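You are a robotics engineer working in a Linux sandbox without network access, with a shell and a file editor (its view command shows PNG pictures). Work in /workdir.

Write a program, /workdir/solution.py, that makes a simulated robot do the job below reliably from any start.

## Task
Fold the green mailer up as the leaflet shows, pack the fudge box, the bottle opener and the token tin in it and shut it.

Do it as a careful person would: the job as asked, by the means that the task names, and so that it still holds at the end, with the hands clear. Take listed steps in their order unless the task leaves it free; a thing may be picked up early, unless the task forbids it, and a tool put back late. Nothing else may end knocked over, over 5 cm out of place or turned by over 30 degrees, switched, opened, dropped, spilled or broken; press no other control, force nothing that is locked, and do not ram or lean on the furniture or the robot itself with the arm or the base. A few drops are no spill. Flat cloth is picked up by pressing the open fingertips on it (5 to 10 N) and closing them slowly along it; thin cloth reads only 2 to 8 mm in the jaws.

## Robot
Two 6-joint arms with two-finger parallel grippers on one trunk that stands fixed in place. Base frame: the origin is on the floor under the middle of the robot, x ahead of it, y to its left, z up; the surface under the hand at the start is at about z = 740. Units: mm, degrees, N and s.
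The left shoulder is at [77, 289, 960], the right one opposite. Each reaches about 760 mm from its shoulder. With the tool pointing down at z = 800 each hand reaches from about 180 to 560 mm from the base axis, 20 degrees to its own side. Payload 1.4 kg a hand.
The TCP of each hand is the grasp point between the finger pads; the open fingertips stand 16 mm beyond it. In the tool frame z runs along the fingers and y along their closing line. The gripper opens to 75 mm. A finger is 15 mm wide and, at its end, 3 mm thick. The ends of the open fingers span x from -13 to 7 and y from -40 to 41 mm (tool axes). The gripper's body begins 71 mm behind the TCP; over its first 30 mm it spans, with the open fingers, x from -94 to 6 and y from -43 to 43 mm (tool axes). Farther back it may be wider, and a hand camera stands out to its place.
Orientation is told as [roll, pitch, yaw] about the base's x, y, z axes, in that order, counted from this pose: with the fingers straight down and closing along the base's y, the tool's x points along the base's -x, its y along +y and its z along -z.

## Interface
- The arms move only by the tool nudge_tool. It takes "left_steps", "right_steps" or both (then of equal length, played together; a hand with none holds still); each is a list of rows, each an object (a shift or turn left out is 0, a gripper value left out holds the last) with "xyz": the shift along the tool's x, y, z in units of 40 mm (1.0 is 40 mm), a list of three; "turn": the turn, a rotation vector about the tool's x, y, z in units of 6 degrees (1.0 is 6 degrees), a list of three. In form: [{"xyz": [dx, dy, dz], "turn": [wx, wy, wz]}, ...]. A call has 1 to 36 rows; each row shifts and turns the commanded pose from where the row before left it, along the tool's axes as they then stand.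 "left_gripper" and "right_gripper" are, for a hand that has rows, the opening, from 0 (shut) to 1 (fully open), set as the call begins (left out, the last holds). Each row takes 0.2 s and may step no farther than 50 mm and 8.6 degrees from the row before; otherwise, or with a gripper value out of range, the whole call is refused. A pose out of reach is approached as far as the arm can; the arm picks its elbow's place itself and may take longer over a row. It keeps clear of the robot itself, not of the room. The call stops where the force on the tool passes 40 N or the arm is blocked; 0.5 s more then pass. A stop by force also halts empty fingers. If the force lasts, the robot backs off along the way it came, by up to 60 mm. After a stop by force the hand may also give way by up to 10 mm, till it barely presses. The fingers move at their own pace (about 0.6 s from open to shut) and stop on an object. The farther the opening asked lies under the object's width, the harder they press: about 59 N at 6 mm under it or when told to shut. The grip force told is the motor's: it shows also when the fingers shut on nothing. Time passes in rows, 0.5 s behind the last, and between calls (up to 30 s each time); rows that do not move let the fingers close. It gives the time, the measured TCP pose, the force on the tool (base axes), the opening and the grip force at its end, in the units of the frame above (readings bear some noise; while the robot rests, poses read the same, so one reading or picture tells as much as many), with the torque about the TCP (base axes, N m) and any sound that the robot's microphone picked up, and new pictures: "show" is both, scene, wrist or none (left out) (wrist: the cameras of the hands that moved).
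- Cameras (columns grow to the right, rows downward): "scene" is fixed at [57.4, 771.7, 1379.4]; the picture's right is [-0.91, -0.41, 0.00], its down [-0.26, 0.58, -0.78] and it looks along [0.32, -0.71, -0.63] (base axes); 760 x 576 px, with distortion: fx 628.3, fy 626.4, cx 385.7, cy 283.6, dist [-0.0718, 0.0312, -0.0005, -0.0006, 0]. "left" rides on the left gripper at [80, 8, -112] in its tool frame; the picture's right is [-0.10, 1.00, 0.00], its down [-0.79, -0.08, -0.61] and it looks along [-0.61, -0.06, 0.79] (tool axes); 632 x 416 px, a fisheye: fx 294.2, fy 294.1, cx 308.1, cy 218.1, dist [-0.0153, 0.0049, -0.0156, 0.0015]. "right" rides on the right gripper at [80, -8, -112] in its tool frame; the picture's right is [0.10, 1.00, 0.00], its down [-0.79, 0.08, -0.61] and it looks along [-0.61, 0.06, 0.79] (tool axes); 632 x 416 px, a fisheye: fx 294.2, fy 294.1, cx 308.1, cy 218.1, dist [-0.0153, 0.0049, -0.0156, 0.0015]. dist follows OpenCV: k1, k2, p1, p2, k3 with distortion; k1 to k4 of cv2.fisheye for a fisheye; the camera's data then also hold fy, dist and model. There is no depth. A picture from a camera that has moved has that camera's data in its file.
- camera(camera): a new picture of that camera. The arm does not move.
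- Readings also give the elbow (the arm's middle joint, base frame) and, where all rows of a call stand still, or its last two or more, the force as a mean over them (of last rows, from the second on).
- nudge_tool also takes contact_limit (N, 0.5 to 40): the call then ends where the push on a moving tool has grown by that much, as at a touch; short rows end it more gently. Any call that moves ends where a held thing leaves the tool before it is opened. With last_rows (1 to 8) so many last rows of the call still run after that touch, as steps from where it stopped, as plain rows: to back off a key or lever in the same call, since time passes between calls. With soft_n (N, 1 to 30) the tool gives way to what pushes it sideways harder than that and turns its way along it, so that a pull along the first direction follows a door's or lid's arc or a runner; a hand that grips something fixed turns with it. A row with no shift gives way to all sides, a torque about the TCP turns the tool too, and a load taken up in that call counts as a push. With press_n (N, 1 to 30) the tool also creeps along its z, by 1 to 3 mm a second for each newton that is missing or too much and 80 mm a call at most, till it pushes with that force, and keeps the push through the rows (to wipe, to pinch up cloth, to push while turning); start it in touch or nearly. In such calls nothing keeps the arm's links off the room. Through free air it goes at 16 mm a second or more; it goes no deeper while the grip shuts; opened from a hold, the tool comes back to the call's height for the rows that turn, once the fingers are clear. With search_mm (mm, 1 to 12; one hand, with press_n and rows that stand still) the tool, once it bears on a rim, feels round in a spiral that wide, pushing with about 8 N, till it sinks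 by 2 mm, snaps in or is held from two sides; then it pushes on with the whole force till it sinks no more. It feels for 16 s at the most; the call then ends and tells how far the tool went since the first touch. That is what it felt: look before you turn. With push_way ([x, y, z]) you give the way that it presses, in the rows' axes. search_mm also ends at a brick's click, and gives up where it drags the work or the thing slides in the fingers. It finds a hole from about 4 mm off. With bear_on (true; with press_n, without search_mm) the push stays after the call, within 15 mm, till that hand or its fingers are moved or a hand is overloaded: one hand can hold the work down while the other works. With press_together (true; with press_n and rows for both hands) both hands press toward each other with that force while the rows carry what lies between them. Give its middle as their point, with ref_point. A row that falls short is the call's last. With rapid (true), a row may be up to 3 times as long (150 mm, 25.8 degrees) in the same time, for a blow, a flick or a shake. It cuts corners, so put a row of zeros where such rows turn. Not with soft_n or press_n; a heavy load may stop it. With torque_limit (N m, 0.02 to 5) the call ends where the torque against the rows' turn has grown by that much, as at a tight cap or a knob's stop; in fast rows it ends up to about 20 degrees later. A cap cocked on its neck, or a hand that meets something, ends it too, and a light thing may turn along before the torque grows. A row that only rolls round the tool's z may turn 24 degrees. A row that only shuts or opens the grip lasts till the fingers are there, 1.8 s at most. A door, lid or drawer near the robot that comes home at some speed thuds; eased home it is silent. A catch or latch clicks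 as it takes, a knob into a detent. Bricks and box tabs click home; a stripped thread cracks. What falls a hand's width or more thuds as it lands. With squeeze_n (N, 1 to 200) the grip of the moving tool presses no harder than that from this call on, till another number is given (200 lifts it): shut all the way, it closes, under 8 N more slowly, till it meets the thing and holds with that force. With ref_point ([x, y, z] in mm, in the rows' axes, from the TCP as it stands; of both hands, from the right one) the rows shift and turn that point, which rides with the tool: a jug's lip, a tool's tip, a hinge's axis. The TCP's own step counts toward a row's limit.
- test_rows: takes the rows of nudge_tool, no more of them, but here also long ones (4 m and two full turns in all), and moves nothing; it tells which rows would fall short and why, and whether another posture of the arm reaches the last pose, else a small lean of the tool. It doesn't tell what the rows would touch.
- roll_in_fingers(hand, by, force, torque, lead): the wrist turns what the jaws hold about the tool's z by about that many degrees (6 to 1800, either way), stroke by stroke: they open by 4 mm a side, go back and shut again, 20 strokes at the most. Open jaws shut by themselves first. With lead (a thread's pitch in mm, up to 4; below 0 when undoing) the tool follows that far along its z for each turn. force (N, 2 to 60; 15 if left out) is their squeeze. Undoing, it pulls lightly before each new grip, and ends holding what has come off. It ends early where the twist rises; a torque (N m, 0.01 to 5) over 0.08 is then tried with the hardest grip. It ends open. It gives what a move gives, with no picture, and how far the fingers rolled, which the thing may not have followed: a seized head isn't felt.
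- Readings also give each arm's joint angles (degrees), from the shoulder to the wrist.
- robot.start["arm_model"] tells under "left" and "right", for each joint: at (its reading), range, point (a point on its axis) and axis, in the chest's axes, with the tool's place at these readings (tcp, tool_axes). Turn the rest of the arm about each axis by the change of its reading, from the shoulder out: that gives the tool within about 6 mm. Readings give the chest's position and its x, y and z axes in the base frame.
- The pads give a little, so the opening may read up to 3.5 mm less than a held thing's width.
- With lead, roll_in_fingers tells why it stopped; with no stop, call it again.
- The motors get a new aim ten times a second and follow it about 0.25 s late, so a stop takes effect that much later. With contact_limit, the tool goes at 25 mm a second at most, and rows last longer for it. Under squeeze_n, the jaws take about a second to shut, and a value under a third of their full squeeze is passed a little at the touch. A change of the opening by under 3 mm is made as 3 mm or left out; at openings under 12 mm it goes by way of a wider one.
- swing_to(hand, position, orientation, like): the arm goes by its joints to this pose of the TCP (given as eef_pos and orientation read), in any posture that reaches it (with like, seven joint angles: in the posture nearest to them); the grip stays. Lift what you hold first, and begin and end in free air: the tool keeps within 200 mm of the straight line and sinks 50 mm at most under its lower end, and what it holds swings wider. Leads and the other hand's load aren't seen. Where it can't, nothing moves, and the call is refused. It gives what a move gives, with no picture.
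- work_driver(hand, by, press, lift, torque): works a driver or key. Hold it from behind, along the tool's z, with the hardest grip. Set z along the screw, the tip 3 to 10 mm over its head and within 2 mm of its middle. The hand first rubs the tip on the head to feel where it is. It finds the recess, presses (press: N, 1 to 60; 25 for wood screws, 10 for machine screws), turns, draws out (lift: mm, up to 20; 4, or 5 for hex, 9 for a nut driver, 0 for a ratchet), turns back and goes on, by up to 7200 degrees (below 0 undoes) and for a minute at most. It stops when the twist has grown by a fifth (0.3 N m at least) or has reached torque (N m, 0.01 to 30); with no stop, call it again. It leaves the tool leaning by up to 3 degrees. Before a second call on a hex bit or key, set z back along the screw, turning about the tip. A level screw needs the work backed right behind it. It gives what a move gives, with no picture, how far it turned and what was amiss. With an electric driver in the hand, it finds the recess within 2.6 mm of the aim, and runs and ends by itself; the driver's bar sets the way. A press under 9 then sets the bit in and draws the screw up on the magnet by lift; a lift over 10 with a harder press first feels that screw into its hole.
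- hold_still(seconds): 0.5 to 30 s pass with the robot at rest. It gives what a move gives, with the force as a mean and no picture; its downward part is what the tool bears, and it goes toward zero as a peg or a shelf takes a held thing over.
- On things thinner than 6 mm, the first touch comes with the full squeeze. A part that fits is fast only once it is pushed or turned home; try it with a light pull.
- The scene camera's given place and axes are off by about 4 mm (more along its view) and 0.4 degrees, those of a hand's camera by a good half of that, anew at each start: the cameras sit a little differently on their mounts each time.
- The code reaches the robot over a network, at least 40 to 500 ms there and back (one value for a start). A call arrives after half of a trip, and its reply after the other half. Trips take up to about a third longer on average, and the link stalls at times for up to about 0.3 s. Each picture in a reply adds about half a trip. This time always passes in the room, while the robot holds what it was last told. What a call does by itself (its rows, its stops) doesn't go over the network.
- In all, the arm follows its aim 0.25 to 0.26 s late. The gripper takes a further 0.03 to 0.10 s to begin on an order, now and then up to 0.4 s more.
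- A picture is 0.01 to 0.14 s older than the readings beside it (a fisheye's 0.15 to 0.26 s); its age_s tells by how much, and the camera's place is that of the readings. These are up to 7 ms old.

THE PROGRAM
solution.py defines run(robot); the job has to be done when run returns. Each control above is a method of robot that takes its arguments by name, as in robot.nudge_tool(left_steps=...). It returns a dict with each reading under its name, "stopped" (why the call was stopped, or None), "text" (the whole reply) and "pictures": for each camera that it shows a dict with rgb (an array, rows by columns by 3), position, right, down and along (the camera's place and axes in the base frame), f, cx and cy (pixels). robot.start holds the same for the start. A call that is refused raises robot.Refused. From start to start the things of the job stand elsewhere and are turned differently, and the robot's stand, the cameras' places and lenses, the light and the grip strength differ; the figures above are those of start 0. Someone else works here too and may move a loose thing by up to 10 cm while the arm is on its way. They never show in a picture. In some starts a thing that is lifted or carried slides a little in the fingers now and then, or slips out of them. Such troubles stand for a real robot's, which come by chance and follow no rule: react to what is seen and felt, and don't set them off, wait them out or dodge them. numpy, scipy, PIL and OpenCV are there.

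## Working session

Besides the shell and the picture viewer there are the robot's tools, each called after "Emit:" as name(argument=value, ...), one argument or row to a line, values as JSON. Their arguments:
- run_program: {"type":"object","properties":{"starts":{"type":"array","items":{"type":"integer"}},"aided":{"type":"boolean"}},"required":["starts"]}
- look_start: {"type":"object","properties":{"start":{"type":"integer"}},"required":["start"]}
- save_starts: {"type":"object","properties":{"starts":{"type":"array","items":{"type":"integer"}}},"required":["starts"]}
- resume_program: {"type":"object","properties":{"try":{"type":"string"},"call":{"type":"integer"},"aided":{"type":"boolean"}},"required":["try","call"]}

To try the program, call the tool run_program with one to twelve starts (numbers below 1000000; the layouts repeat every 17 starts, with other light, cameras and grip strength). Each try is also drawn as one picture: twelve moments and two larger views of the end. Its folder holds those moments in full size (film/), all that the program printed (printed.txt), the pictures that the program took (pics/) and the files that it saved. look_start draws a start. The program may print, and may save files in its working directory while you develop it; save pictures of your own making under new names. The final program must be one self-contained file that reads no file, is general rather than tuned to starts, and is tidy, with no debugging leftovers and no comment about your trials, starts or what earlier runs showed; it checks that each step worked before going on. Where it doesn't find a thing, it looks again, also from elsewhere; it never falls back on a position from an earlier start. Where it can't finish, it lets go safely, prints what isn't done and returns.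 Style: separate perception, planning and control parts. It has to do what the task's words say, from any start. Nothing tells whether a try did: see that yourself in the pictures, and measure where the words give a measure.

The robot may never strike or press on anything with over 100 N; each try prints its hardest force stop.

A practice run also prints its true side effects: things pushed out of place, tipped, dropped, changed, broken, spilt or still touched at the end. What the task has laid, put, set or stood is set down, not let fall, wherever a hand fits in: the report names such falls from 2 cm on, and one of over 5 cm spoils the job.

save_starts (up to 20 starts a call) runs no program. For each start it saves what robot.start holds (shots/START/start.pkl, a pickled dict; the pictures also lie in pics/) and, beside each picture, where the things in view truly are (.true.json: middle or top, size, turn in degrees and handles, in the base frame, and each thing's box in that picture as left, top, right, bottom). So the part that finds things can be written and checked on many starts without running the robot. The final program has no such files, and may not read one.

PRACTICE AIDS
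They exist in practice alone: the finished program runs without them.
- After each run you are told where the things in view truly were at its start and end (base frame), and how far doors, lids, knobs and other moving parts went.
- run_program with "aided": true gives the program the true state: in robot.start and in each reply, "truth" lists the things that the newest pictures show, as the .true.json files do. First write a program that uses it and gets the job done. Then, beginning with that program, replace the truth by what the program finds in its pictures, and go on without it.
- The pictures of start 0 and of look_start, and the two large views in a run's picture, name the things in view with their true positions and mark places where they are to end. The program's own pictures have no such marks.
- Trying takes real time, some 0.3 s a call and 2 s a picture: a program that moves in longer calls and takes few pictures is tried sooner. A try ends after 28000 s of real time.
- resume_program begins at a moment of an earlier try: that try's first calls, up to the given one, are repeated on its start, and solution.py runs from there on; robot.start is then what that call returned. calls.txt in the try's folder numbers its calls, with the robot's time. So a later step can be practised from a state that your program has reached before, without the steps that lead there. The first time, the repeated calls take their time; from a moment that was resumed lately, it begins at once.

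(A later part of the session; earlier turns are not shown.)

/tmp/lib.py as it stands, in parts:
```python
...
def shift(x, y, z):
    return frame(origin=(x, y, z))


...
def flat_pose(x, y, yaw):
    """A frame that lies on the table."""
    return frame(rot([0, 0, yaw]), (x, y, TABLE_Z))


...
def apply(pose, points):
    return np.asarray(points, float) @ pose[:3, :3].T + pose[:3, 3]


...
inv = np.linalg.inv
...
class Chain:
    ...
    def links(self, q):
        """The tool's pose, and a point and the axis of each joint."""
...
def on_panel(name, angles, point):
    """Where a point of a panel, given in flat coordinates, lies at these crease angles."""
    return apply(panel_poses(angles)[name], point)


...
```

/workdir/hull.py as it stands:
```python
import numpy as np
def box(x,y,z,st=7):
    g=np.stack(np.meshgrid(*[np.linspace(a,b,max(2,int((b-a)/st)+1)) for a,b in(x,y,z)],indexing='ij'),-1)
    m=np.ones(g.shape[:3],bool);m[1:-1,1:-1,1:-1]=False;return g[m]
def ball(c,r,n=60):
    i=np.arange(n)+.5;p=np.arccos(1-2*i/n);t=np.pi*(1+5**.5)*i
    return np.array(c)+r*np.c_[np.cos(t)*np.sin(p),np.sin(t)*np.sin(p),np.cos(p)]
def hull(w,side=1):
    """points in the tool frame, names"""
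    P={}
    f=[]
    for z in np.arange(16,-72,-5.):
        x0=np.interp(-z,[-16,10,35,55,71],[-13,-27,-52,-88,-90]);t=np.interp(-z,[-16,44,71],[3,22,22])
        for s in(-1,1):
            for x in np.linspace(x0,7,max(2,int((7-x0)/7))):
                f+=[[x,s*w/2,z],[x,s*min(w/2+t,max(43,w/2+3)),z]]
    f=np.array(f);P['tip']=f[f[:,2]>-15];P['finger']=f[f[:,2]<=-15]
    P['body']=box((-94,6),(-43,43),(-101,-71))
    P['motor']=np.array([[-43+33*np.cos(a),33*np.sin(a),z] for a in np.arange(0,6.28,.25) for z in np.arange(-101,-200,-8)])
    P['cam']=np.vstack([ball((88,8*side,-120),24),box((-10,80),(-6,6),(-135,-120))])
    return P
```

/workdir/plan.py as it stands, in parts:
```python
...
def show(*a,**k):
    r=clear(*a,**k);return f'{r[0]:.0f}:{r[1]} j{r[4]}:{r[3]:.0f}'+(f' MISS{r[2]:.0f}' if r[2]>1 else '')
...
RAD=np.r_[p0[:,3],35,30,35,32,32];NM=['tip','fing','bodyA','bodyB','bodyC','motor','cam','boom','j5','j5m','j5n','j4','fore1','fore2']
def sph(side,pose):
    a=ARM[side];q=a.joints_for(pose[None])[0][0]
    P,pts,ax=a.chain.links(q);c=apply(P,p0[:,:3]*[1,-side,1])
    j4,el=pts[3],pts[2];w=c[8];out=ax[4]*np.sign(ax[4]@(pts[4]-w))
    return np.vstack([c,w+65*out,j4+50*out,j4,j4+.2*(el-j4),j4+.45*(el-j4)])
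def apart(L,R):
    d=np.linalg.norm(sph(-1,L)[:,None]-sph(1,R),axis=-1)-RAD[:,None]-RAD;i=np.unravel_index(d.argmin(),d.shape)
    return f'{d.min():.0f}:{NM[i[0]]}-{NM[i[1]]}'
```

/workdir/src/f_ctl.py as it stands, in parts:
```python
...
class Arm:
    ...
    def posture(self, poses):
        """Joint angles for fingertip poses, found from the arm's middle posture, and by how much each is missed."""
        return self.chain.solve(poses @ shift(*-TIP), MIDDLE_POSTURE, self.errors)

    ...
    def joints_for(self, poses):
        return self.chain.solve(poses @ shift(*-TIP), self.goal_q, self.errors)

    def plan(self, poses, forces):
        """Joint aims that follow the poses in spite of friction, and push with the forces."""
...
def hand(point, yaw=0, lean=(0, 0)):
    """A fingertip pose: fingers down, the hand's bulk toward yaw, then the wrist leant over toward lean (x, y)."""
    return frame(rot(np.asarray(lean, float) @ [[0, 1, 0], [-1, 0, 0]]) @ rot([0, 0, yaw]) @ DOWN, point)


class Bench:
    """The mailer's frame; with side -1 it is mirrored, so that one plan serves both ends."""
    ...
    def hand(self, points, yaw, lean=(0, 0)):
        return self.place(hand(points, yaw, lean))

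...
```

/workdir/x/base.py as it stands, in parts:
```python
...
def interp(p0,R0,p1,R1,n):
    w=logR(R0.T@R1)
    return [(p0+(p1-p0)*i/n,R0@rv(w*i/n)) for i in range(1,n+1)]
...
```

```bash
cd /workdir && ./lg | cut -c1-230; cat x/dbg.py
```

```text
== pack 0 532 | 
true [599 433 748] 173 0 | 
fudge box at [-440.5 194.3 0] -96 | 
aside fudge box [470 384] True | 
546.1 at item [2.7 -0.2 9.4] lag [0.3 0.2 -2] load [-0.5 -0.1 -1.5] w 74.9 F [2 5] | L back ear=89.5 L inner=88 L outer=89.6 L top=91.3 M=[397 -4 741 -91 0] R front ear=89.5 R inner=86 R outer=89.6 R top=93.4 tuck flap=18.3
549.4 gripped [4.6 1.2 4.1] lag [-1.6 -1.2 3.3] load [0.7 0.4 0.8] w 47.5 F [9 5] | 
true [472 383 748] 173 0 | 
fudge box at [-388.2 68.2 0] -96 | 
568.4 at item [2.5 -0.8 5.5] lag [0.5 0.8 -0] load [-0.4 -0.4 -2.5] w 74.6 F [2 3] | back=89.2 tuck flap=_
571.5 gripped [3.9 -0.6 2.9] lag [-0.9 0.6 2.6] load [0.4 0.1 -0.2] w 47.5 F [2 3] | 
578.9 above [-29.7 0.2 88.7] lag [-2.2 1.4 2.2] load [0.1 0.5 0.1] w 47.5 F [6 3] | front=89.3 lid=-10.3 tuck flap=18.3 R front ear=_ R outer=_
588.7 in [-31.3 16.7 31.4] lag [-0.5 0.4 1.7] load [0.5 1 -0.7] w 47.5 F [7 2] | R outer=89.6 tuck flap=_
590.6 down [-30.8 21 12.9] lag [-1 1.9 -2.2] load [1.7 3.5 -3.6] w 47.5 F [8 2] | R front ear=89.5
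true [419 22 751] 89 0 | 
fudge box at [-26.4 21.5 0] -180 | 
== pack 1 595.4 | 
true [699 -274 748] -14 0 | 
bottle opener at [264.7 306.7 0] 77 | 
aside bottle opener [470 -384] False | 
613.5 on item [7.7 5.5 21.5] lag [-4.4 -4.5 2.1] load [-9 -2.8 -0.6] w 0 F [6 5] | front=_ R front ear=_
true [474 -380 748] -23 0 | 
bottle opener at [374.6 83.6 0] 68 | 
630.1 at item [-6 -0.3 7.1] lag [-3 0.3 -1.6] load [-0.4 -0.2 -0.8] w 54.1 F [3 1] | R front ear=89.5 lid=_
633.4 gripped [-6.9 -0.9 5] lag [-2.1 0.9 0.5] load [-0.9 -0.2 0.9] w 23.4 F [3 3] | 
642 above [-12.8 -25.5 87.7] lag [-0.3 4.4 1.8] load [0.6 -0.5 2.1] w 23.4 F [2 8] | front=89.3 lid=-10.3
651.7 in [-12.6 -23.4 26.8] lag [-0.4 2.3 2.9] load [-0.1 -0.1 2.4] w 23.4 F [3 3] | 
653.7 down [-12 -23.3 8.2] lag [-1.1 2.2 -1.6] load [-0.2 0.4 -1.6] w 23.4 F [2 4] | 
true [373 16 751] 89 0 | 
bottle opener at [-19.6 -24.3 0] -180 | 
== pack 2 658.9 | 
true [587 -212 748] 62 0 | 
token tin at [204.7 193.6 0] 153 | 
aside token tin [470 -348] True | 
675.7 at item [-0.6 0.9 10.5] lag [-0.9 1.7 -2.2] load [0.3 -0.2 -1.4] w 74.9 F [2 2] | tuck flap=18.3 L inner=_ L outer=_ L top=_
678.8 gripped [-0.4 0.9 10.1] lag [-1.1 1.7 -1.8] load [0.2 -0.1 -1.2] w 51.5 F [2 5] | 
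true [469 -348 748] 61 0 | 
token tin at [342.7 78 0] 152 | 
700.4 at item [-2.3 -3.4 5.3] lag [-0.5 2.4 0.2] load [-0.3 0.4 -0.4] w 73.3 F [1 1] | L inner=88.1 L outer=89.6 L top=91.3 L back ear=_ front=_ tuck flap=_
703.5 gripped [-2.3 -3.1 5.1] lag [-0.6 2.1 0.4] load [-0.2 0.2 -0.9] w 51.8 F [1 3] | 
709.8 above [56.9 -2.8 92] lag [-0.7 1.9 2.2] load [0.5 -0.7 1.3] w 51.8 F [1 5] | front=89 tuck flap=18.3 L outer=_
718 in [58.2 14.8 36.1] lag [-2 0.7 0.5] load [0.2 -0.4 1.2] w 51.8 F [1 3] | L back ear=89.5 tuck flap=_
719.8 down [58.3 20.9 14.8] lag [-2.1 0.7 -0.4] load [-0.5 1 -1.1] w 51.8 F [1 6] | L outer=89.6 L top=_
true [418 -58 751] 69 0 | 
token tin at [53.6 21.9 0] 160 | 
== crease_lid 725.5 | 
736.7 creasing [25.8 84.8 225] lag [-0.8 -0.7 -2.6] load [-1.1 0.9 -0.4] w 0 F [1 7] | L top=91.3 lid=-9 tuck flap=18.7 L inner=_ L back ear=_ L outer=_
738.5 creasing [26.1 31 214.8] lag [-1.1 -4.3 -2] load [0.3 -1.8 -1] w 0 F [0 7] | back=91.1 lid=4.7 tuck flap=22.9
740.4 creasing [23.1 9.4 174.5] lag [1.9 -12.5 -9] load [0.2 -2.3 -3.1] w 0 F [1 7] | lid=23.6
742 creasing [20.1 -22 137.6] lag [4.9 4.3 -10.3] load [-2.8 3.1 -7] w 0 F [1 5] | L wing=-2.4 M=[407 -3 741 -87 0] lid=52.2
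743.6 creasing [21.6 -35.2 103.5] lag [3.4 10.1 -4.2] load [-2.6 3.9 -6.7] w 0 F [0 4] | L wing=-14.3 L top=93.8 M=[410 -3 741 -86 0] R inner=84.6 R wing=-12.9 R top=94.8 lid=71.3
745.1 creasing [20.7 -28 73] lag [4.3 -1.5 1.3] load [1.6 -0.8 -2.2] w 0 F [0 6] | L inner=85.4 L top=94.9 M=[413 -3 741 -85 0] R wing=-24.5 lid=87.3 L wing=_
750.9 held | tuck flap=20.4
755.8 located | L wing=-11.3 R wing=-11.3 lid=53.5 L inner=_
== fold_wings 755.8 | 
765 wing [122.1 8.6 111.8] lag [-0.1 -0.9 1.4] load [-1.3 1.6 -1.6] w 69.6 F [4 5] | L inner=85.4 L outer=89.6 back=_ front=_
765 wing [123.4 7.1 109.1] lag [-1.4 0.6 4.1] load [-1 2.2 -2] w 70.3 F [4 5] | 
768.5 wing [122.1 14.3 117] lag [-0.1 0.7 3] load [3.4 -6.5 4.7] w 2 F [5 6] | M=[429 -1 742 -90 0] lid=38.8 R wing=_ L wing=_
768.5 wing [125.9 15.4 116.8] lag [-3.9 -0.4 3.2] load [0.4 -1.9 -0.7] w 2 F [5 6] | 
770.8 wing [122.7 47.6 130.4] lag [-0.7 -2.4 4] load [2 -3.3 1.2] w 2 F [6 6] | M=[430 0 745 -90 3] lid=16.5
770.8 wing [125.9 48.8 128.3] lag [-3.9 -3.6 6.1] load [0.9 -2.9 0.4] w 2 F [6 6] | 
773.7 wing [112.3 20.1 125.4] lag [-2.8 -1.1 3.5] load [0.9 -2.6 -0.1] w 2 F [6 4] | L wing=53 L top=93.8 M=[426 6 743 -93 1] R wing=44.5 lid=14.2 tuck flap=17.8
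773.7 wing [108.9 13.1 123.5] lag [0.6 5.9 5.4] load [2.2 -3.4 1.9] w 2.3 F [6 4] | 
776.5 wing [85.3 10.7 124.6] lag [-1.3 0.4 2.6] load [0.2 -1.7 0.3] w 2 F [6 6] | L wing=92.6 M=[432 0 741 -88 0] R wing=96.5 lid=12.3 tuck flap=-5.7
776.5 wing [82.8 14.1 122.1] lag [1.2 -3 5.1] load [1.5 -4 -2.1] w 2 F [6 6] | 
778.3 wing [84.2 -2.8 114.3] lag [-0.2 1.9 1.3] load [0 -0.9 1.6] w 2 F [7 5] | L wing=93.7 M=[428 0 742 -90 0] R wing=95.1 lid=22.8
778.3 wing [83 -2.3 112.1] lag [0.9 1.4 3.5] load [0.4 -0.6 -1.1] w 2 F [7 5] | 
780.2 wing [83.8 -12.6 98.5] lag [1.4 1 0.8] load [0.2 -0.8 1.9] w 2 F [6 2] | L wing=92 R wing=93.6 front=89.5 lid=37.4 tuck flap=_
780.2 wing [84.9 -11.1 97.3] lag [0.2 -0.5 2] load [0.5 -1.1 -1.3] w 2 F [6 2] | 
782.4 let go [84.4 -39 110.1] lag [-0.1 -1.4 -2.6] load [0.2 -1.6 0.3] w 15.8 F [6 6] | L wing=85.5 M=[422 0 741 -91 0] R wing=84.3 lid=32.7 tuck flap=3.7 front=_
782.4 let go [85 -37.2 110.7] lag [-0.7 -2.6 -1.2] load [0.6 -3.7 0.7] w 15.8 F [6 6] | 
784.6 located | M=[420 -10 741 -87 0]
== tuck_in 784.6 | 
STOP None ['right hand out of reach approached as far as the arm can: row 6 (row 6: the arm would meet the other arm; short by 12 mm and 0 degrees)'] | 
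STOP stopped in row 4 (left hand): the arm was blocked (hand on something outside); the commanded pose is now the measured one [] | 
[[0 4 -4.7] [0 2.5 -3.1] [0 3.7 -3.2] [0 4.8 -3.1] [0 5.8 -2.9] [0 6.6 -2.7] [0 7.1 -2.8] [0 7.5 -3.2] [0 7.9 -3.9] [0 8.1 -4] [0 8.3 -3.3]] | 
STOP None ['left hand out of reach approached as far as the arm can: row 1 (row 1: the arm would meet the other arm; short by 8 mm and 2 degrees)'] | 
794.3 steer [0. 0. 0.] [-3.2 -38.1 184.4] lag [0 0 0] load [-0.2 -0.1 -1.4] w 0 F [3 11] | L wing=86.9 R wing=87.1 back=89.8 lid=39.1 tuck flap=10 R front ear=_
794.3 steer [0. 0. 0.] [-12.1 64.8 33.6] lag [0 0 0] load [0.2 0.6 -0.4] w 0 F [3 11] | 
STOP None ['left hand out of reach approached as far as the arm can: row 1 (row 1: the arm would meet the other arm; short by 10 mm and 3 degrees)' 'right hand out of reach approached as far as the arm can: row 1 (row 1: the arm w
795.4 steer [0. 0. 0.] [-3.6 -37.5 184.5] lag [0 0 0] load [-0.2 -0.1 -1.4] w 0 F [3 11] | 
795.4 steer [0. 0. 0.] [-12.4 64.8 33.8] lag [0 0 0] load [0 0.2 0.7] w 0 F [3 11] | 
STOP None ['left hand out of reach approached as far as the arm can: row 1 (row 1: the arm would meet the other arm; short by 12 mm and 4 degrees)' 'right hand out of reach approached as far as the arm can: row 1 (row 1: the arm w
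796.4 steer [0. 0. 0.] [-3.6 -37.6 184.5] lag [0 0 0] load [-0.2 -0.1 -1.4] w 0 F [3 10] | 
796.4 steer [0. 0. 0.] [-12.4 64.7 33.9] lag [0 0 0] load [0.4 -0.7 0.8] w 0 F [3 10] | 
STOP None ['left hand out of reach approached as far as the arm can: row 1 (row 1: the arm would meet the other arm; short by 7 mm and 3 degrees)' 'right hand out of reach approached as far as the arm can: row 1 (row 1: the arm wo
797.5 steer [0. 0. 0.] [-9.2 -35.1 175.5] lag [0 0 0] load [-0.4 -0.5 -0.4] w 0 F [6 10] | M=[416 -10 741 -88 0]
797.5 steer [0. 0. 0.] [-14.2 60.4 36.8] lag [0 0 0] load [0.2 -0.8 0.5] w 0 F [6 10] | 
STOP None ['left hand out of reach approached as far as the arm can: row 1 (row 1: the arm would meet the other arm; short by 13 mm and 5 degrees)' 'right hand out of reach approached as far as the arm can: row 1 (row 1: the arm w
798.5 steer [0. 0. 0.] [-10.2 -31.7 172.4] lag [0 0 0] load [-0.5 -0.8 0.4] w 0 F [7 10] | M=[413 -9 741 -87 0]
798.5 steer [0. 0. 0.] [-17.2 55.3 38.8] lag [0 0 0] load [-0.1 -0.9 -0] w 0 F [7 10] | 
STOP None ['left hand out of reach approached as far as the arm can: row 2 (row 2: the arm would meet the other arm; short by 14 mm and 1 degrees)'] | 
799.8 steer [0. 0. 0.] [-21.5 -16.5 169.8] lag [0 0 0] load [-0.4 -0.8 0.3] w 0 F [7 11] | M=[395 -5 741 -86 0]
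799.8 steer [0. 0. 0.] [-22.9 36.9 40.1] lag [0 0 0] load [-0.1 -0.9 0] w 0 F [7 11] | 
STOP None ['left hand out of reach approached as far as the arm can: row 2 (row 2: the arm would meet the other arm; short by 12 mm and 1 degrees)'] | 
801 steer [0. 0. 0.] [-30.4 -3.6 167] lag [0 0 0] load [-0.2 -0.6 0] w 0 F [7 3] | M=[389 -5 741 -84 0]
801 steer [0. 0. 0.] [-28.1 29.2 46.6] lag [0 0 0] load [0.1 -1.4 -0.2] w 0 F [7 3] | 
STOP None ['right hand out of reach approached as far as the arm can: row 1 (row 1: the arm would meet the other arm; short by 10 mm and 2 degrees)'] | 
802.2 steer [0. 0. 0.] [-39.2 4.2 159.4] lag [0 0 0] load [-0.1 -0.4 -0.2] w 0 F [4 5] | 
802.2 steer [0. 0. 0.] [-28.8 27.6 47.3] lag [0 0 0] load [0.3 -1.3 0.5] w 0 F [4 5] | 
STOP None ['left hand out of reach approached as far as the arm can: row 3 (row 3: the arm would meet the other arm; short by 11 mm and 1 degrees)'] | 
803.6 steer [0. 0. 0.] [-40.7 8.1 140.3] lag [0 0 0] load [-0.9 -1 1.1] w 0 F [3 3] | M=[380 -4 741 -81 0]
803.6 steer [0. 0. 0.] [-35 18.8 48.7] lag [0 0 0] load [0.3 -1.3 0.5] w 0 F [3 3] | 
806.1 steer [ 3.4 -4.2 -0.6] [-22.5 -14.9 83.9] lag [22.5 -33 -3.9] load [-0.3 -4.6 -0.7] w 0 F [5 7] | L wing=88.3 M=[376 -5 741 -80 0] R wing=88.3 back=91.2 front=89.5 lid=59.6 R outer=_
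806.1 steer [2.1 3.9 1.9] [-24.6 27.7 29.2] lag [14.6 39.3 12.8] load [-0.2 1.9 -1.1] w 0 F [5 7] | 
807.4 steer [ 3.8 -4.2 -2.5] [-3 -21.7 81.7] lag [3 -28 -13] load [1.5 -3.5 -6.8] w 0 F [7 2] | M=[367 -16 741 -81 0] R outer=89.6 lid=61.2
807.4 steer [2.  3.9 4. ] [-10.6 46.8 27.5] lag [0.6 20.2 14.5] load [-0.4 1.9 -0.8] w 0 F [7 2] | 
  TXT 810.6 heard: thud thud thud thud | 
TROUBLE fell | 
import pickle, json, os, sys, time
LOG=open('log.txt','w')
def _f(x):
    if isinstance(x,np.ndarray): return np.round(x.astype(float),1).tolist()
    if isinstance(x,(float,np.floating)): return round(float(x),2)
    if isinstance(x,dict): return {k:_f(v) for k,v in x.items()}
    if isinstance(x,(list,tuple)): return [_f(v) for v in x]
    return x
def log(*a): print(*[_f(x) for x in a],file=LOG,flush=True)
def tru(reply):
    o={}
    for t in reply.get('truth',[]):
        n=t['name'].replace('green mailer ','').replace('left','L').replace('right','R').replace(' wall','')
        if 'now' in t: o[n]=t['now'] if abs(t["now"])>1.2 else None
        elif n=='green mailer': o['M']=t['centre']+[t['yaw'],t['tilt']]
    return ' '.join(f'{k}={v}' for k,v in sorted(o.items()) if v is not None)
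```

View /workdir/runs/041_start16/film.png

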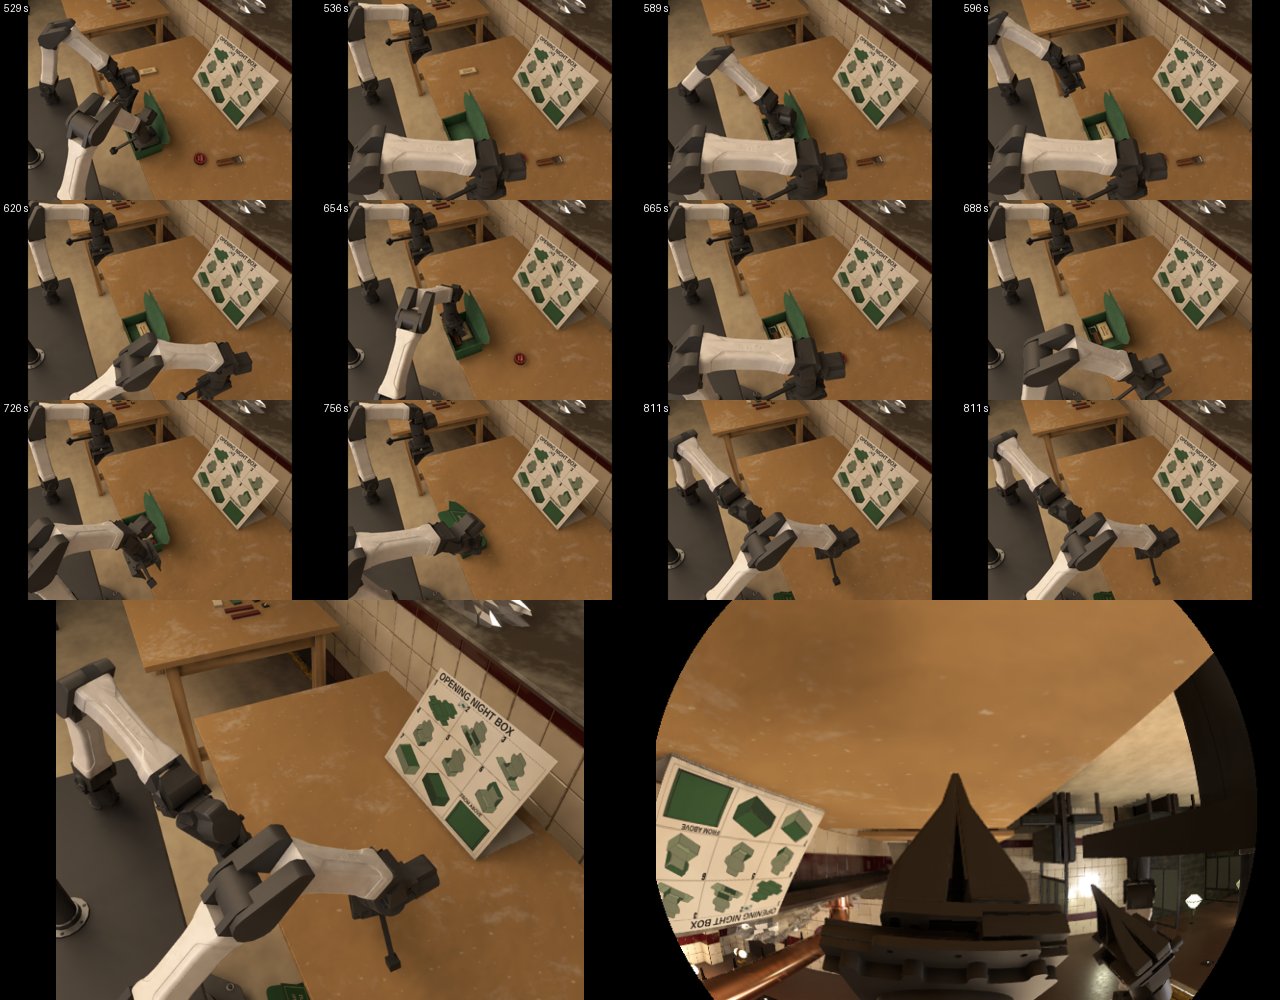

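```bash
cd /workdir && cat plan.py dry.py; cat src/b_kin.py; grep -n "tuck_in" -A14 /tmp/dry/log.txt | head -5; sed -n '/== tuck_in/,$p' runs/041_start16/log.txt | head -3; sed -n 375,392p runs/041_start16/calls.txt | cut -c1-200
```

```text
"""interactive clearance helper"""
import sys,pickle;sys.path.insert(0,'/workdir');sys.path.insert(0,'/tmp')
from lib import *
from hull import hull,ball
np.set_printoptions(precision=0,suppress=True,linewidth=160)
ST=pickle.load(open('/workdir/shots/16/start.pkl','rb'));ARM={1:Arm('right',ST),-1:Arm('left',ST)}
def polydist(o,p):
    a=o[None];b=np.roll(o,-1,0)[None];p=p[:,None];t=np.clip(((p-a)*(b-a)).sum(-1)/((b-a)**2).sum(-1),0,1)
    d=np.linalg.norm(p-a-t[...,None]*(b-a),axis=-1).min(1)
    c=((a[...,1]>p[...,1])!=(b[...,1]>p[...,1]))&(p[...,0]<(b[...,0]-a[...,0])*(p[...,1]-a[...,1])/(b[...,1]-a[...,1]+1e-9)+a[...,0])
    return np.where(c.sum(1)%2,0,d)
def cloud(side,pose,w=0):
    a=ARM[side];q,m=a.joints_for(pose[None]);q=q[0];T=pose@shift(*-TIP)
    C={k:apply(T,v) for k,v in hull(w,-side).items()}
    P,pts,ax=a.chain.links(q);off=T[:3,3]-P[:3,3];j4,el=pts[3]+off,pts[2]+off;wr=apply(T,[-43,0,-166]);out=ax[4]*np.sign(ax[4]@(pts[4]+off-wr))
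    for n,c,r in(('j5m',wr+65*out,35),('j5n',j4+50*out,30),('j4',j4,35),('f1',j4+.2*(el-j4),32),('f2',j4+.45*(el-j4),32)): C[n]=ball(c,r,150)
    marg=np.minimum(q-a.chain.limits[:,0],a.chain.limits[:,1]-q)
    return C,m[0],marg
def clear(side,pose,box,angles,names=('lid','tuck',('wing',1),('wing',-1)),w=0,skip=('tip',)):
    C,m,marg=cloud(side,pose,w);PP=panel_poses(angles);best=(99,'')
    for k,c in C.items():
        if k in skip: continue
        for n in names:
            L=apply(inv(box@PP[n]),c);L=L[np.abs(L[:,2])<best[0]]
            if len(L):
                d=np.hypot(L[:,2]-1.3,polydist(np.array(PANELS[n][3]),L[:,:2])).min()
                if d<best[0]: best=(d,f'{k}-{n if isinstance(n,str) else n[0]}')
        if c[:,2].min()-740<best[0] and k!='finger': best=(c[:,2].min()-740,k+'-table')
        d=np.linalg.norm(np.maximum(0,np.maximum(c-[163,440,855],[-200,-440,815]-c)),axis=-1).min()-22
        if d<best[0]: best=(d,k+'-stand')
    return best[0],best[1],m,marg.min(),marg.argmin()+1
def show(*a,**k):
    r=clear(*a,**k);return f'{r[0]:.0f}:{r[1]} j{r[4]}:{r[3]:.0f}'+(f' MISS{r[2]:.0f}' if r[2]>1 else '')
p0=np.array([[-3,0,5,12],[-25,0,-35,25],[-43,25,-85,30],[-43,-25,-85,30],[-70,0,-85,28],[-43,0,-130,32],[85,8,-118,25],[30,0,-118,20],[-43,0,-166,35]],float)
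RAD=np.r_[p0[:,3],35,30,35,32,32];NM=['tip','fing','bodyA','bodyB','bodyC','motor','cam','boom','j5','j5m','j5n','j4','fore1','fore2']
def sph(side,pose):
    a=ARM[side];q=a.joints_for(pose[None])[0][0]
    P,pts,ax=a.chain.links(q);c=apply(P,p0[:,:3]*[1,-side,1])
    j4,el=pts[3],pts[2];w=c[8];out=ax[4]*np.sign(ax[4]@(pts[4]-w))
    return np.vstack([c,w+65*out,j4+50*out,j4,j4+.2*(el-j4),j4+.45*(el-j4)])
def apart(L,R):
    d=np.linalg.norm(sph(-1,L)[:,None]-sph(1,R),axis=-1)-RAD[:,None]-RAD;i=np.unravel_index(d.argmin(),d.shape)
    return f'{d.min():.0f}:{NM[i[0]]}-{NM[i[1]]}'
"""kinematic stand-in: checks syntax, reach and row limits of solution.py"""
import sys;sys.stderr=sys.stdout
import sys,os,pickle,runpy,numpy as np
os.makedirs('/tmp/dry',exist_ok=True);os.chdir('/tmp/dry')
G=runpy.run_path('/workdir/solution.py');g=G['run'].__globals__
from scipy.spatial.transform import Rotation
p0=np.array([[-3,0,5,12],[-25,0,-35,25],[-43,25,-85,30],[-43,-25,-85,30],[-70,0,-85,28],[-43,0,-130,32],[85,8,-118,25],[30,0,-118,20],[-43,0,-166,35]],float)
RAD=np.r_[p0[:,3],35,30,35,32,32];NM=['tip','fing','bodyA','bodyB','bodyC','motor','cam','boom','j5','j5m','j5n','j4','fore1','fore2']
def sph(a,q):
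    P,pts,ax=a.chain.links(q);c=g['apply'](P,p0[:,:3]*[1,1 if a.name=='left' else -1,1])
    j4,el=pts[3],pts[2];w=c[8];out=ax[4]*np.sign(ax[4]@(pts[4]-w))
    return np.vstack([c,w+65*out,j4+50*out,j4,j4+.2*(el-j4),j4+.45*(el-j4)])
WARN=[]
sys.path.insert(0,'/workdir');from hull import hull,ball
def polydist(o,p):
    a=o[None];b=np.roll(o,-1,0)[None];p=p[:,None];t=np.clip(((p-a)*(b-a)).sum(-1)/((b-a)**2).sum(-1),0,1)
    d=np.linalg.norm(p-a-t[...,None]*(b-a),axis=-1).min(1)
    c=((a[...,1]>p[...,1])!=(b[...,1]>p[...,1]))&(p[...,0]<(b[...,0]-a[...,0])*(p[...,1]-a[...,1])/(b[...,1]-a[...,1]+1e-9)+a[...,0])
    return np.where(c.sum(1)%2,0,d)
import traceback
def where():
    F=[f for f in traceback.extract_stack() if 'solution' in f.filename][1:];c=lambda f:f.line.replace("self.","").replace("rig.","")
    F=[f for f in F if f.name not in("move","send","sweep","press","grip","travel","nudge_tool","settle","steer","drive","come_down","lift")]
    return F[-1].name+':'+c(F[-1])[:48]
class Robot:
    class Refused(Exception): pass
    def __init__(s,n):
        s.start=pickle.load(open(f'/workdir/shots/{n}/start.pkl','rb'));s.r=dict(s.start);s.n=0
        s.a={h:g['Arm'](h,s.start) for h in('left','right')}
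    def sync(s,rig):
        for a in rig.arms: s.a[a.name].aim=a.aim;s.a[a.name].q=a.q
    def nudge_tool(s,**k):
        s.n+=1;T={};Q={'left':[],'right':[]}
        for h,a in s.a.items():
            rows=k.get(h+'_steps',[]);assert len(rows)<=36;T[h]=[] if rows else [sph(a,a.q)]
            for row in rows:
                d=np.array(row.get('xyz',[0,0,0]))*40;w=np.array(row.get('turn',[0,0,0]))*6
                assert np.linalg.norm(d)<=50 and np.linalg.norm(w)<=8.6,(d,w)
                a.aim=a.aim@g['frame'](g['rot'](w),d);q=a.chain.solve(a.aim,a.q)[0];f=g['FRICTION_LAG'];a.q=np.clip(a.q,q-f,q+f);T[h].append(sph(a,a.q));Q[h].append(a.q)
            P=a.chain.read_pose(a.q);s.r[h+'_eef_pos']=P[:3,3];s.r[h+'_orientation']=Rotation.from_matrix(P[:3,:3]@g['DOWN']).as_euler('xyz',degrees=True)
            s.r[h+'_joint angles']=np.insert(a.q,2,0)
            if h+'_gripper' in k:
                s.r[h+'_gripper_width']=75*k[h+'_gripper'];f=sys._getframe()
                while f and f.f_code.co_name!='take_up': f=f.f_back
                if f and k[h+'_gripper']==0: s.r[h+'_gripper_width']=f.f_locals['item'].grip_width
        d=np.linalg.norm(np.array(T['left'])[:,:,None]-np.array(T['right'])[:,None],axis=-1)-RAD[:,None]-RAD
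        if d.min()<22: i=np.unravel_index(d.argmin(),d.shape);WARN.append(f"{where()}: {d.min():.0f} {NM[i[1]]}-{NM[i[2]]}")
        for h in T:
            c=np.array(T[h])[...,:3];d=np.linalg.norm(np.maximum(0,np.maximum(c-[163,440,855],[-200,-440,815]-c)),axis=-1)-RAD
            if d.min()<22: WARN.append(f"{where()}: stand {d.min():.0f} {h} {NM[d.min(0).argmin()]}")
            J=g.get('JOB')
            if J and J.angles.get('back') and Q[h]:
                a=s.a[h];H=hull(s.r[h+'_gripper_width'],1 if h=='left' else -1);PP=g['panel_poses'](J.angles)
                err=J.rig.left.errors if h=='left' else J.rig.right.errors
                qs=np.array(Q[h]);qs=np.vstack([qs,(qs[1:]+qs[:-1])/2]);TP=a.chain.true_pose(qs,err);best={}
                C={k:np.einsum('nij,pj->npi',TP[:,:3,:3],v)+TP[:,None,:3,3] for k,v in H.items()}
                off=TP[:,:3,3]-a.chain.read_pose(qs)[:,:3,3];S=np.array([sph(a,q) for q in qs])+off[:,None]
                for i in range(9,14): C[NM[i]]=S[:,i,None]+ball((0,0,0),RAD[i])
                for n in J.__dict__.get('avoid',('lid','tuck',('wing',1),('wing',-1))):
                    for kk,c in C.items():
                        if kk=='tip': continue
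                        L=g['apply'](np.linalg.inv(J.box@PP[n]),c.reshape(-1,3));L=L[np.abs(L[:,2])<15]
                        if len(L):
                            d=np.hypot(L[:,2]-1.3,polydist(np.array(g['PANELS'][n][3]),L[:,:2])).min()
                            if d<10 and d<best.get(n,(99,))[0]: best[n]=(d,kk)
                if best: WARN.append(f"{where()}: {h} "+' '.join(f'{n}:{k}={d:.0f}' for n,(d,k) in best.items()))
                z=min((c[...,2].min()-740,k) for k,c in C.items() if k!='tip')
                if z[0]<4: WARN.append(f"{where()}: {h} table {z[1]}={z[0]:.0f}")
        s.r['t']+=.7+.2*max(len(k.get(h+'_steps',[])) for h in s.a);return dict(s.r)
    def camera(s,camera): return dict(s.r)
    def swing_to(s,hand,position,orientation):
        s.a[hand].aim=g['frame'](Rotation.from_euler('xyz',orientation,degrees=True).as_matrix()@g['DOWN'],position);return s.nudge_tool(**{hand+'_steps':[{}]})
    def hold_still(s,seconds): s.r['t']+=seconds;return dict(s.r)
    def test_rows(s,**k): return dict(s.r,text='ok')
r=Robot(int(sys.argv[1]) if len(sys.argv)>1 else 16)
if 'resume' in g:
    o=g['resume']
    def rs(*a):
        r.start['t']=1e9;x=o(*a);r.sync(x[0]);return x
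    g['resume']=rs
    g['true_M']=lambda rig:g['flat_pose'](*g.get('DRY_M',(450,5,-92)))
g['DRY']=True;g['STIFFNESS']*=1000
g['run'](r);print('dry ok',r.n,'calls',round(r.r['t']),'s')
W={}
for w in dict.fromkeys(WARN): k,v=w.split(': ',1) if w.count(': ')==1 else w.rsplit(': ',1);W.setdefault(k,[]).append(v)
for k,v in W.items(): print(k,'=>',' | '.join(v)[:130])


# ======================================================================
# Arm kinematics, and the model of how the true hand differs from its reading
# ======================================================================

JOINTS = [0, 1, 3, 4, 5, 6]
STIFFNESS = np.radians([80, 80, 80, 40, 10, 10])           # N m per degree
FRICTION_LAG = np.array([0.3, 1.25, 0.9, 0.7, 0.7, 0.55])  # degrees
BACKLASH = 0.14
MIDDLE_POSTURE = np.array([0.0, 40, 90, 50, 90, 0])
# joint zeros (6), base shift and turn (6), tool shift and turn (6), sag of joints 2 to 5 (4)
ERROR_SPREAD = np.array([1, 1, 1, 4, 1, 1, 15, 15, 8, 1, 1.5, 1, 2, 2, 2, .3, .3, .3, .05, .08, .3, .5])
ERROR_MEAN = np.concatenate([np.zeros(18), [0.03, 0.03, 0.5, 0.8]])


class Chain:
    """Forward and inverse kinematics of one arm; all methods take batches."""

    def __init__(self, model, chest):
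        self.at = np.array(model["at"])[JOINTS]
        self.limits = np.array(model["range"])[JOINTS]
        self.points = np.array(model["point"])[JOINTS] + chest
        self.axes = unit(np.array(model["axis"])[JOINTS])
        axes = Rotation.from_matrix(np.array(model["tool_axes"]).T).as_matrix()
        self.tool = frame(axes, np.array(model["tcp"]) + chest)

    def links(self, q):
        """The tool's pose, and a point and the axis of each joint."""
        turns = rot((q - self.at)[..., None] * self.axes)
        moves = frame(turns, self.points - (turns @ self.points[..., None])[..., 0])
        pose, points, axes = frame(origin=np.zeros(q.shape[:-1] + (3,))), [], []
        for i in range(6):
            points.append(pose[..., :3, :3] @ self.points[i] + pose[..., :3, 3])
            axes.append(pose[..., :3, :3] @ self.axes[i])
            pose = pose @ moves[..., i, :, :]
        return pose @ self.tool, np.stack(points, -2), np.stack(axes, -2)

    def read_pose(self, q):
        return self.links(q)[0]

    def jacobian(self, q, tool_point=(0, 0, 0)):
        """Shift (mm) and turn (degrees) per degree of each joint."""
        pose, points, axes = self.links(q)
        at = pose[..., :3, :3] @ np.asarray(tool_point, float) + pose[..., :3, 3]
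        return np.swapaxes(np.concatenate([np.radians(np.cross(axes, at[..., None, :] - points)), axes], -1), -1, -2)

    def weight_torque(self, q):
        pose, points, axes = self.links(q)
        hand = pose[..., :3, :3] @ np.array([-43.0, 0, -110]) + pose[..., :3, 3]
        masses = [(points[..., 1:3, :].mean(-2), 1.3, 1), (points[..., 2:4, :].mean(-2), 1.0, 2),
                  (points[..., 4, :], 0.4, 3), (hand, 1.0, 5)]
        return sum((np.cross(c[..., None, :] - points, [0, 0, -9.81e-3 * kg]) * axes).sum(-1) * (np.arange(6) <= last)
                   for c, kg, last in masses)

    def true_pose(self, q, errors):
        sag = self.weight_torque(q) * np.concatenate([[0], errors[18:22], [0]])
        base = shift(*errors[6:9]) @ turn_about(self.points[0], errors[9:12])
        return base @ self.read_pose(q + errors[:6] + sag) @ frame(rot(errors[15:18]), errors[12:15])

    def solve(self, poses, q, errors=None):
        """Joint angles for the poses (true ones, given errors), and by how many mm each is missed."""
        q = np.broadcast_to(q, poses.shape[:-2] + (6,)).copy()
        scale = np.array([1, 1, 1, 3, 3, 3.0])
        for _ in range(40):
            miss = gap(poses, self.read_pose(q) if errors is None else self.true_pose(q, errors)) * scale
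            if np.abs(miss).max() < 0.03:
                break
            j = self.jacobian(q) * scale[:, None]
            jt = np.swapaxes(j, -1, -2)
            step = np.linalg.solve(jt @ j + 0.01 * np.eye(6), jt @ miss[..., None])[..., 0]
            step /= np.maximum(1, np.abs(step).max(-1, keepdims=True) / 25)
            q = np.clip(q + step, self.limits[:, 0] + 2, self.limits[:, 1] - 2)
        return q, np.linalg.norm(miss, axis=-1)
61:== tuck_in 196.6
62-[[0.0, 4.0, -4.7], [0.0, 2.5, -3.1], [0.0, 3.7, -3.2], [0.0, 4.8, -3.1], [0.0, 5.8, -2.9], [0.0, 6.6, -2.7], [0.0, 7.1, -2.8], [0.0, 7.5, -3.2], [0.0, 7.9, -3.9], [0.0, 8.1, -4.0], [0.0, 8.3, -3.3]]
63-206.0 steer [-0.  -0.  -0.1] [0.0, -63.8, 161.1] lag [-0.0, -0.2, -0.3] load [-222.9, -392.2, 863.4] w 0.0 F [0, 1] 
64-206.0 steer [ 0.  0. -0.] [-10.1, 67.0, 42.1] lag [0.1, 0.0, -0.1] load [-140.1, -28.5, -484.9] w 0.0 F [0, 1] 
65-207.3 steer [-0.  -0.1 -0.1] [0.0, -78.3, 137.4] lag [-0.0, -0.2, -0.3] load [-280.3, -490.0, 994.1] w 0.0 F [0, 1] 
== tuck_in 784.6
STOP None ['right hand out of reach, approached as far as the arm can: row 6 (row 6: the arm would meet the other arm; short by 12.0 mm and 0.0 degrees)']
STOP stopped in row 4 (left hand): the arm was blocked (hand on something outside); the commanded pose is now the measured one []
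375 753.5 s nudge_tool
376 755.8 s nudge_tool
377 756.1 s camera
378 762.7 s nudge_tool
379 765.0 s nudge_tool
380 766.6 s nudge_tool
381 768.5 s nudge_tool
382 770.8 s nudge_tool
383 773.7 s nudge_tool
384 776.5 s nudge_tool
385 778.3 s nudge_tool
386 780.2 s nudge_tool
387 782.4 s nudge_tool
388 784.6 s nudge_tool
389 785.0 s camera
390 789.6 s nudge_tool
391 791.8 s nudge_tool
392 793.2 s nudge_tool
```

```bash
cd /workdir && cat > /tmp/t.py <<'E'
exec(open('/workdir/plan.py').read())
box=flat_pose(420,-10,-87);B=Bench(box)
def tip(lid, angle): return on_panel("tuck", {"back": 89, "lid": lid, "tuck": angle}, [0, 279, -3])
def pose(lid, angle): return B.hand(tip(lid, angle), 0, (-12, -np.interp(lid + angle, [60, 160], [15, 32])))
R=B.hand([-10, 67, 42], 192, (43, 9))
for L in (shift(0,0,10)@pose(40,0),pose(52,10),pose(62,46),pose(67,113)):
    print(apply(inv(box),L[:3,3]),apart(L,R))
L=shift(0,0,10)@pose(40,0)
for s,P in((-1,L),(1,R)):
    a=ARM[s];q=a.joints_for(P[None])[0][0];print(q,a.posture(P)[0]);print(dict(zip(NM,sph(s,P).round().tolist())));print('elbow',a.chain.links(q)[1][2])
d=np.linalg.norm(sph(-1,L)[:,None]-sph(1,R),axis=-1)-RAD[:,None]-RAD
print(NM);print(d)
E
python3 /tmp/t.py; cat hull.py | head -30
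```

```text
[  0. -35. 199.] 28:bodyC-fore2
[  0. -64. 161.] 36:j5m-fore2
[  0. -82. 112.] 55:j5m-fore2
[  0. -50.  69.] 62:j5m-fore2
[ 49.  29.  75.  57.  94. -39.] [ 49.  29.  75.  57.  94. -39.]
{'tip': [383.0, -14.0, 953.0], 'fing': [373.0, -28.0, 996.0], 'bodyA': [383.0, -33.0, 1053.0], 'bodyB': [335.0, -37.0, 1040.0], 'bodyC': [360.0, -62.0, 1052.0], 'motor': [347.0, -26.0, 1089.0], 'cam': [355.0, 97.0, 1052.0], 'boom': [349.0, 43.0, 1062.0], 'j5': [337.0, -19.0, 1123.0], 'j5m': [377.0, -65.0, 1144.0], 'j5n': [352.0, -37.0, 1210.0], 'j4': [321.0, -1.0, 1193.0], 'fore1': [288.0, 37.0, 1193.0], 'fore2': [246.0, 85.0, 1192.0]}
elbow [ 156.  190. 1192.]
[ 25.  59.  63.  48.  47. -76.] [ 25.  59.  63.  48.  47. -76.]
{'tip': [490.0, -0.0, 796.0], 'fing': [492.0, -12.0, 840.0], 'bodyA': [522.0, -27.0, 889.0], 'bodyB': [473.0, -40.0, 888.0], 'bodyC': [492.0, -15.0, 907.0], 'motor': [505.0, -64.0, 921.0], 'cam': [536.0, -142.0, 823.0], 'boom': [517.0, -106.0, 861.0], 'j5': [511.0, -88.0, 947.0], 'j5m': [569.0, -61.0, 958.0], 'j5n': [544.0, -73.0, 1029.0], 'j4': [499.0, -94.0, 1020.0], 'fore1': [456.0, -114.0, 1036.0], 'fore2': [401.0, -140.0, 1055.0]}
elbow [ 282. -196. 1098.]
['tip', 'fing', 'bodyA', 'bodyB', 'bodyC', 'motor', 'cam', 'boom', 'j5', 'j5m', 'j5n', 'j4', 'fore1', 'fore2']
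[[166. 120. 111.  72.  78.  92. 201. 155. 101. 145. 145. 109. 104. 119.]
 [196. 147. 128.  93.  96.  99. 213. 167.  99. 143. 125.  85.  69.  73.]
 [238. 185. 155. 128. 125. 120. 242. 195. 110. 145. 107.  70.  48.  46.]
 [249. 200. 180. 145. 148. 147. 258. 214. 141. 184. 151. 109.  81.  61.]
 [254. 202. 174. 143. 146. 136. 247. 203. 124. 166. 127.  83.  50.  28.]
 [283. 231. 203. 175. 173. 170. 289. 243. 159. 193. 149. 113.  86.  66.]
 [268. 225. 209. 189. 176. 199. 327. 278. 204. 222. 200. 181. 177. 184.]
 [272. 225. 204. 179. 170. 184. 310. 261. 184. 210. 179. 152. 140. 138.]
 [314. 262. 233. 207. 202. 200. 320. 274. 187. 217. 168. 136. 108.  86.]
 [325. 269. 231. 210. 205. 191. 306. 264. 170. 197. 137. 106.  76.  52.]
 [395. 341. 303. 284. 276. 266. 386. 342. 247. 268. 206. 182. 155. 130.]
 [384. 332. 300. 278. 270. 268. 390. 345. 253. 277. 221. 195. 169. 144.]
 [402. 353. 327. 303. 295. 298. 423. 376. 288. 312. 261. 235. 211. 187.]
 [429. 383. 363. 337. 329. 340. 464. 416. 334. 357. 312. 287. 264. 241.]]
import numpy as np
def box(x,y,z,st=7):
    g=np.stack(np.meshgrid(*[np.linspace(a,b,max(2,int((b-a)/st)+1)) for a,b in(x,y,z)],indexing='ij'),-1)
    m=np.ones(g.shape[:3],bool);m[1:-1,1:-1,1:-1]=False;return g[m]
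def ball(c,r,n=60):
    i=np.arange(n)+.5;p=np.arccos(1-2*i/n);t=np.pi*(1+5**.5)*i
    return np.array(c)+r*np.c_[np.cos(t)*np.sin(p),np.sin(t)*np.sin(p),np.cos(p)]
def hull(w,side=1):
    """points in the tool frame, names"""
    P={}
    f=[]
    for z in np.arange(16,-72,-5.):
        x0=np.interp(-z,[-16,10,35,55,71],[-13,-27,-52,-88,-90]);t=np.interp(-z,[-16,44,71],[3,22,22])
        for s in(-1,1):
            for x in np.linspace(x0,7,max(2,int((7-x0)/7))):
                f+=[[x,s*w/2,z],[x,s*min(w/2+t,max(43,w/2+3)),z]]
    f=np.array(f);P['tip']=f[f[:,2]>-15];P['finger']=f[f[:,2]<=-15]
    P['body']=box((-94,6),(-43,43),(-101,-71))
    P['motor']=np.array([[-43+33*np.cos(a),33*np.sin(a),z] for a in np.arange(0,6.28,.25) for z in np.arange(-101,-200,-8)])
    P['cam']=np.vstack([ball((88,8*side,-120),24),box((-10,80),(-6,6),(-135,-120))])
    return P
```

```bash
cd /workdir && ls runs/041_start16/film | tr '\n' ' '; grep -l "meet the other" runs/*/log.txt runs/*/printed.txt 2>/dev/null
```

```text
00_529s.png 01_536s.png 02_589s.png 03_596s.png 04_620s.png 05_654s.png 06_665s.png 07_688s.png 08_726s.png 09_756s.png 10_811s.png 11_811s.png runs/006_start16/log.txt
runs/007_start16/log.txt
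runs/008_start16/log.txt
runs/024_start16/log.txt
runs/026_start16/log.txt
runs/041_start16/log.txt
```

```bash
cd /workdir && sed -i "s/RAD=np.r_\[p0\[:,3\],35,30,35,32,32\];NM=\(.*\)'fore2'\]/RAD=np.r_[p0[:,3],35,30,35,36,45,45];NM=\1'fore2','fore3']/; s/j4+.45\*(el-j4)\])/j4+.45*(el-j4),j4+.7*(el-j4)])/" plan.py dry.py && cat > /tmp/t.py <<'E'
exec(open('/workdir/plan.py').read())
for bx in (flat_pose(420,-10,-87),flat_pose(430,0,-90)):
  B=Bench(bx)
  def tip(lid, angle): return on_panel("tuck", {"back": 89, "lid": lid, "tuck": angle}, [0, 279, -3])
  for lx in(-12,-25,-35):
   for yw in (0,):
    def pose(lid, angle): return B.hand(tip(lid, angle), yw, (lx, -np.interp(lid + angle, [60, 160], [15, 32])))
    for sl in ((43,9),(50,9)):
        R=B.hand([-10, 67, 42], 192, sl)
        print(lx,yw,sl,[apart(L,R) for L in (shift(0,0,30)@pose(40,0),pose(52,10),pose(62,46),pose(67,113))],
          [show(-1,pose(l,t),bx,{'back':89,'lid':l,'tuck':t,('wing',1):88,('wing',-1):88}) for l,t in((52,10),(62,46),(67,113))],show(1,R,bx,{'back':89,'lid':40,'tuck':10,('wing',1):88,('wing',-1):88}))
E
python3 /tmp/t.py
```

```text
-12 0 (43, 9) ['17:bodyC-fore2', '21:j5m-fore3', '25:j5m-fore3', '45:j5m-fore3'] ['25:finger-tuck j4:41', '36:finger-tuck j4:60', '11:finger-tuck j3:64'] 0:finger-lid j4:40
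-12 0 (50, 9) ['31:bodyC-fore2', '33:j5m-fore3', '36:j5m-fore3', '55:j5m-fore3'] ['25:finger-tuck j4:41', '36:finger-tuck j4:60', '11:finger-tuck j3:64'] 0:finger-lid j5:38
-25 0 (43, 9) ['43:bodyC-fore2', '57:bodyC-fore2', '69:j5m-fore3', '80:fing-bodyB'] ['21:finger-tuck j4:58', '32:finger-tuck j3:56', '10:finger-tuck j3:51'] 0:finger-lid j4:40
-25 0 (50, 9) ['57:bodyC-fore2', '68:bodyC-fore2', '80:j5m-fore3', '81:fing-bodyB'] ['21:finger-tuck j4:58', '32:finger-tuck j3:56', '10:finger-tuck j3:51'] 0:finger-lid j5:38
-35 0 (43, 9) ['63:bodyC-fore2', '75:bodyC-fore2', '100:tip-bodyB', '82:fing-bodyB'] ['17:finger-tuck j3:61', '28:finger-tuck j3:46', '9:finger-tuck j3:42'] 0:finger-lid j4:40
-35 0 (50, 9) ['78:bodyC-fore2', '86:bodyC-fore2', '102:tip-bodyB', '85:fing-bodyB'] ['17:finger-tuck j3:61', '28:finger-tuck j3:46', '9:finger-tuck j3:42'] 0:finger-lid j5:38
-12 0 (43, 9) ['24:bodyC-fore2', '31:j5m-fore2', '37:j5m-fore3', '51:j5m-fore2'] ['25:finger-tuck j4:42', '36:finger-tuck j4:62', '11:finger-tuck j3:61'] 0:finger-lid j4:42
-12 0 (50, 9) ['39:bodyC-fore2', '44:j5m-fore2', '48:j5m-fore3', '59:j5m-fore2'] ['25:finger-tuck j4:42', '36:finger-tuck j4:62', '11:finger-tuck j3:61'] 0:finger-lid j5:39
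-25 0 (43, 9) ['51:bodyC-fore2', '63:bodyC-fore2', '81:j5m-fore2', '79:fing-bodyB'] ['21:finger-tuck j4:57', '32:finger-tuck j3:54', '10:finger-tuck j3:49'] 0:finger-lid j4:42
-25 0 (50, 9) ['65:bodyC-fore2', '74:bodyC-fore2', '92:j5m-fore2', '81:fing-bodyB'] ['21:finger-tuck j4:57', '32:finger-tuck j3:54', '10:finger-tuck j3:49'] 0:finger-lid j5:39
-35 0 (43, 9) ['71:bodyC-fore2', '81:bodyC-fore2', '100:tip-bodyB', '82:fing-bodyB'] ['17:finger-tuck j3:61', '28:finger-tuck j3:45', '9:finger-tuck j3:41'] 0:finger-lid j4:42
-35 0 (50, 9) ['86:bodyC-fore2', '87:tip-bodyB', '102:tip-bodyB', '85:fing-bodyB'] ['17:finger-tuck j3:61', '28:finger-tuck j3:45', '9:finger-tuck j3:41'] 0:finger-lid j5:39
```

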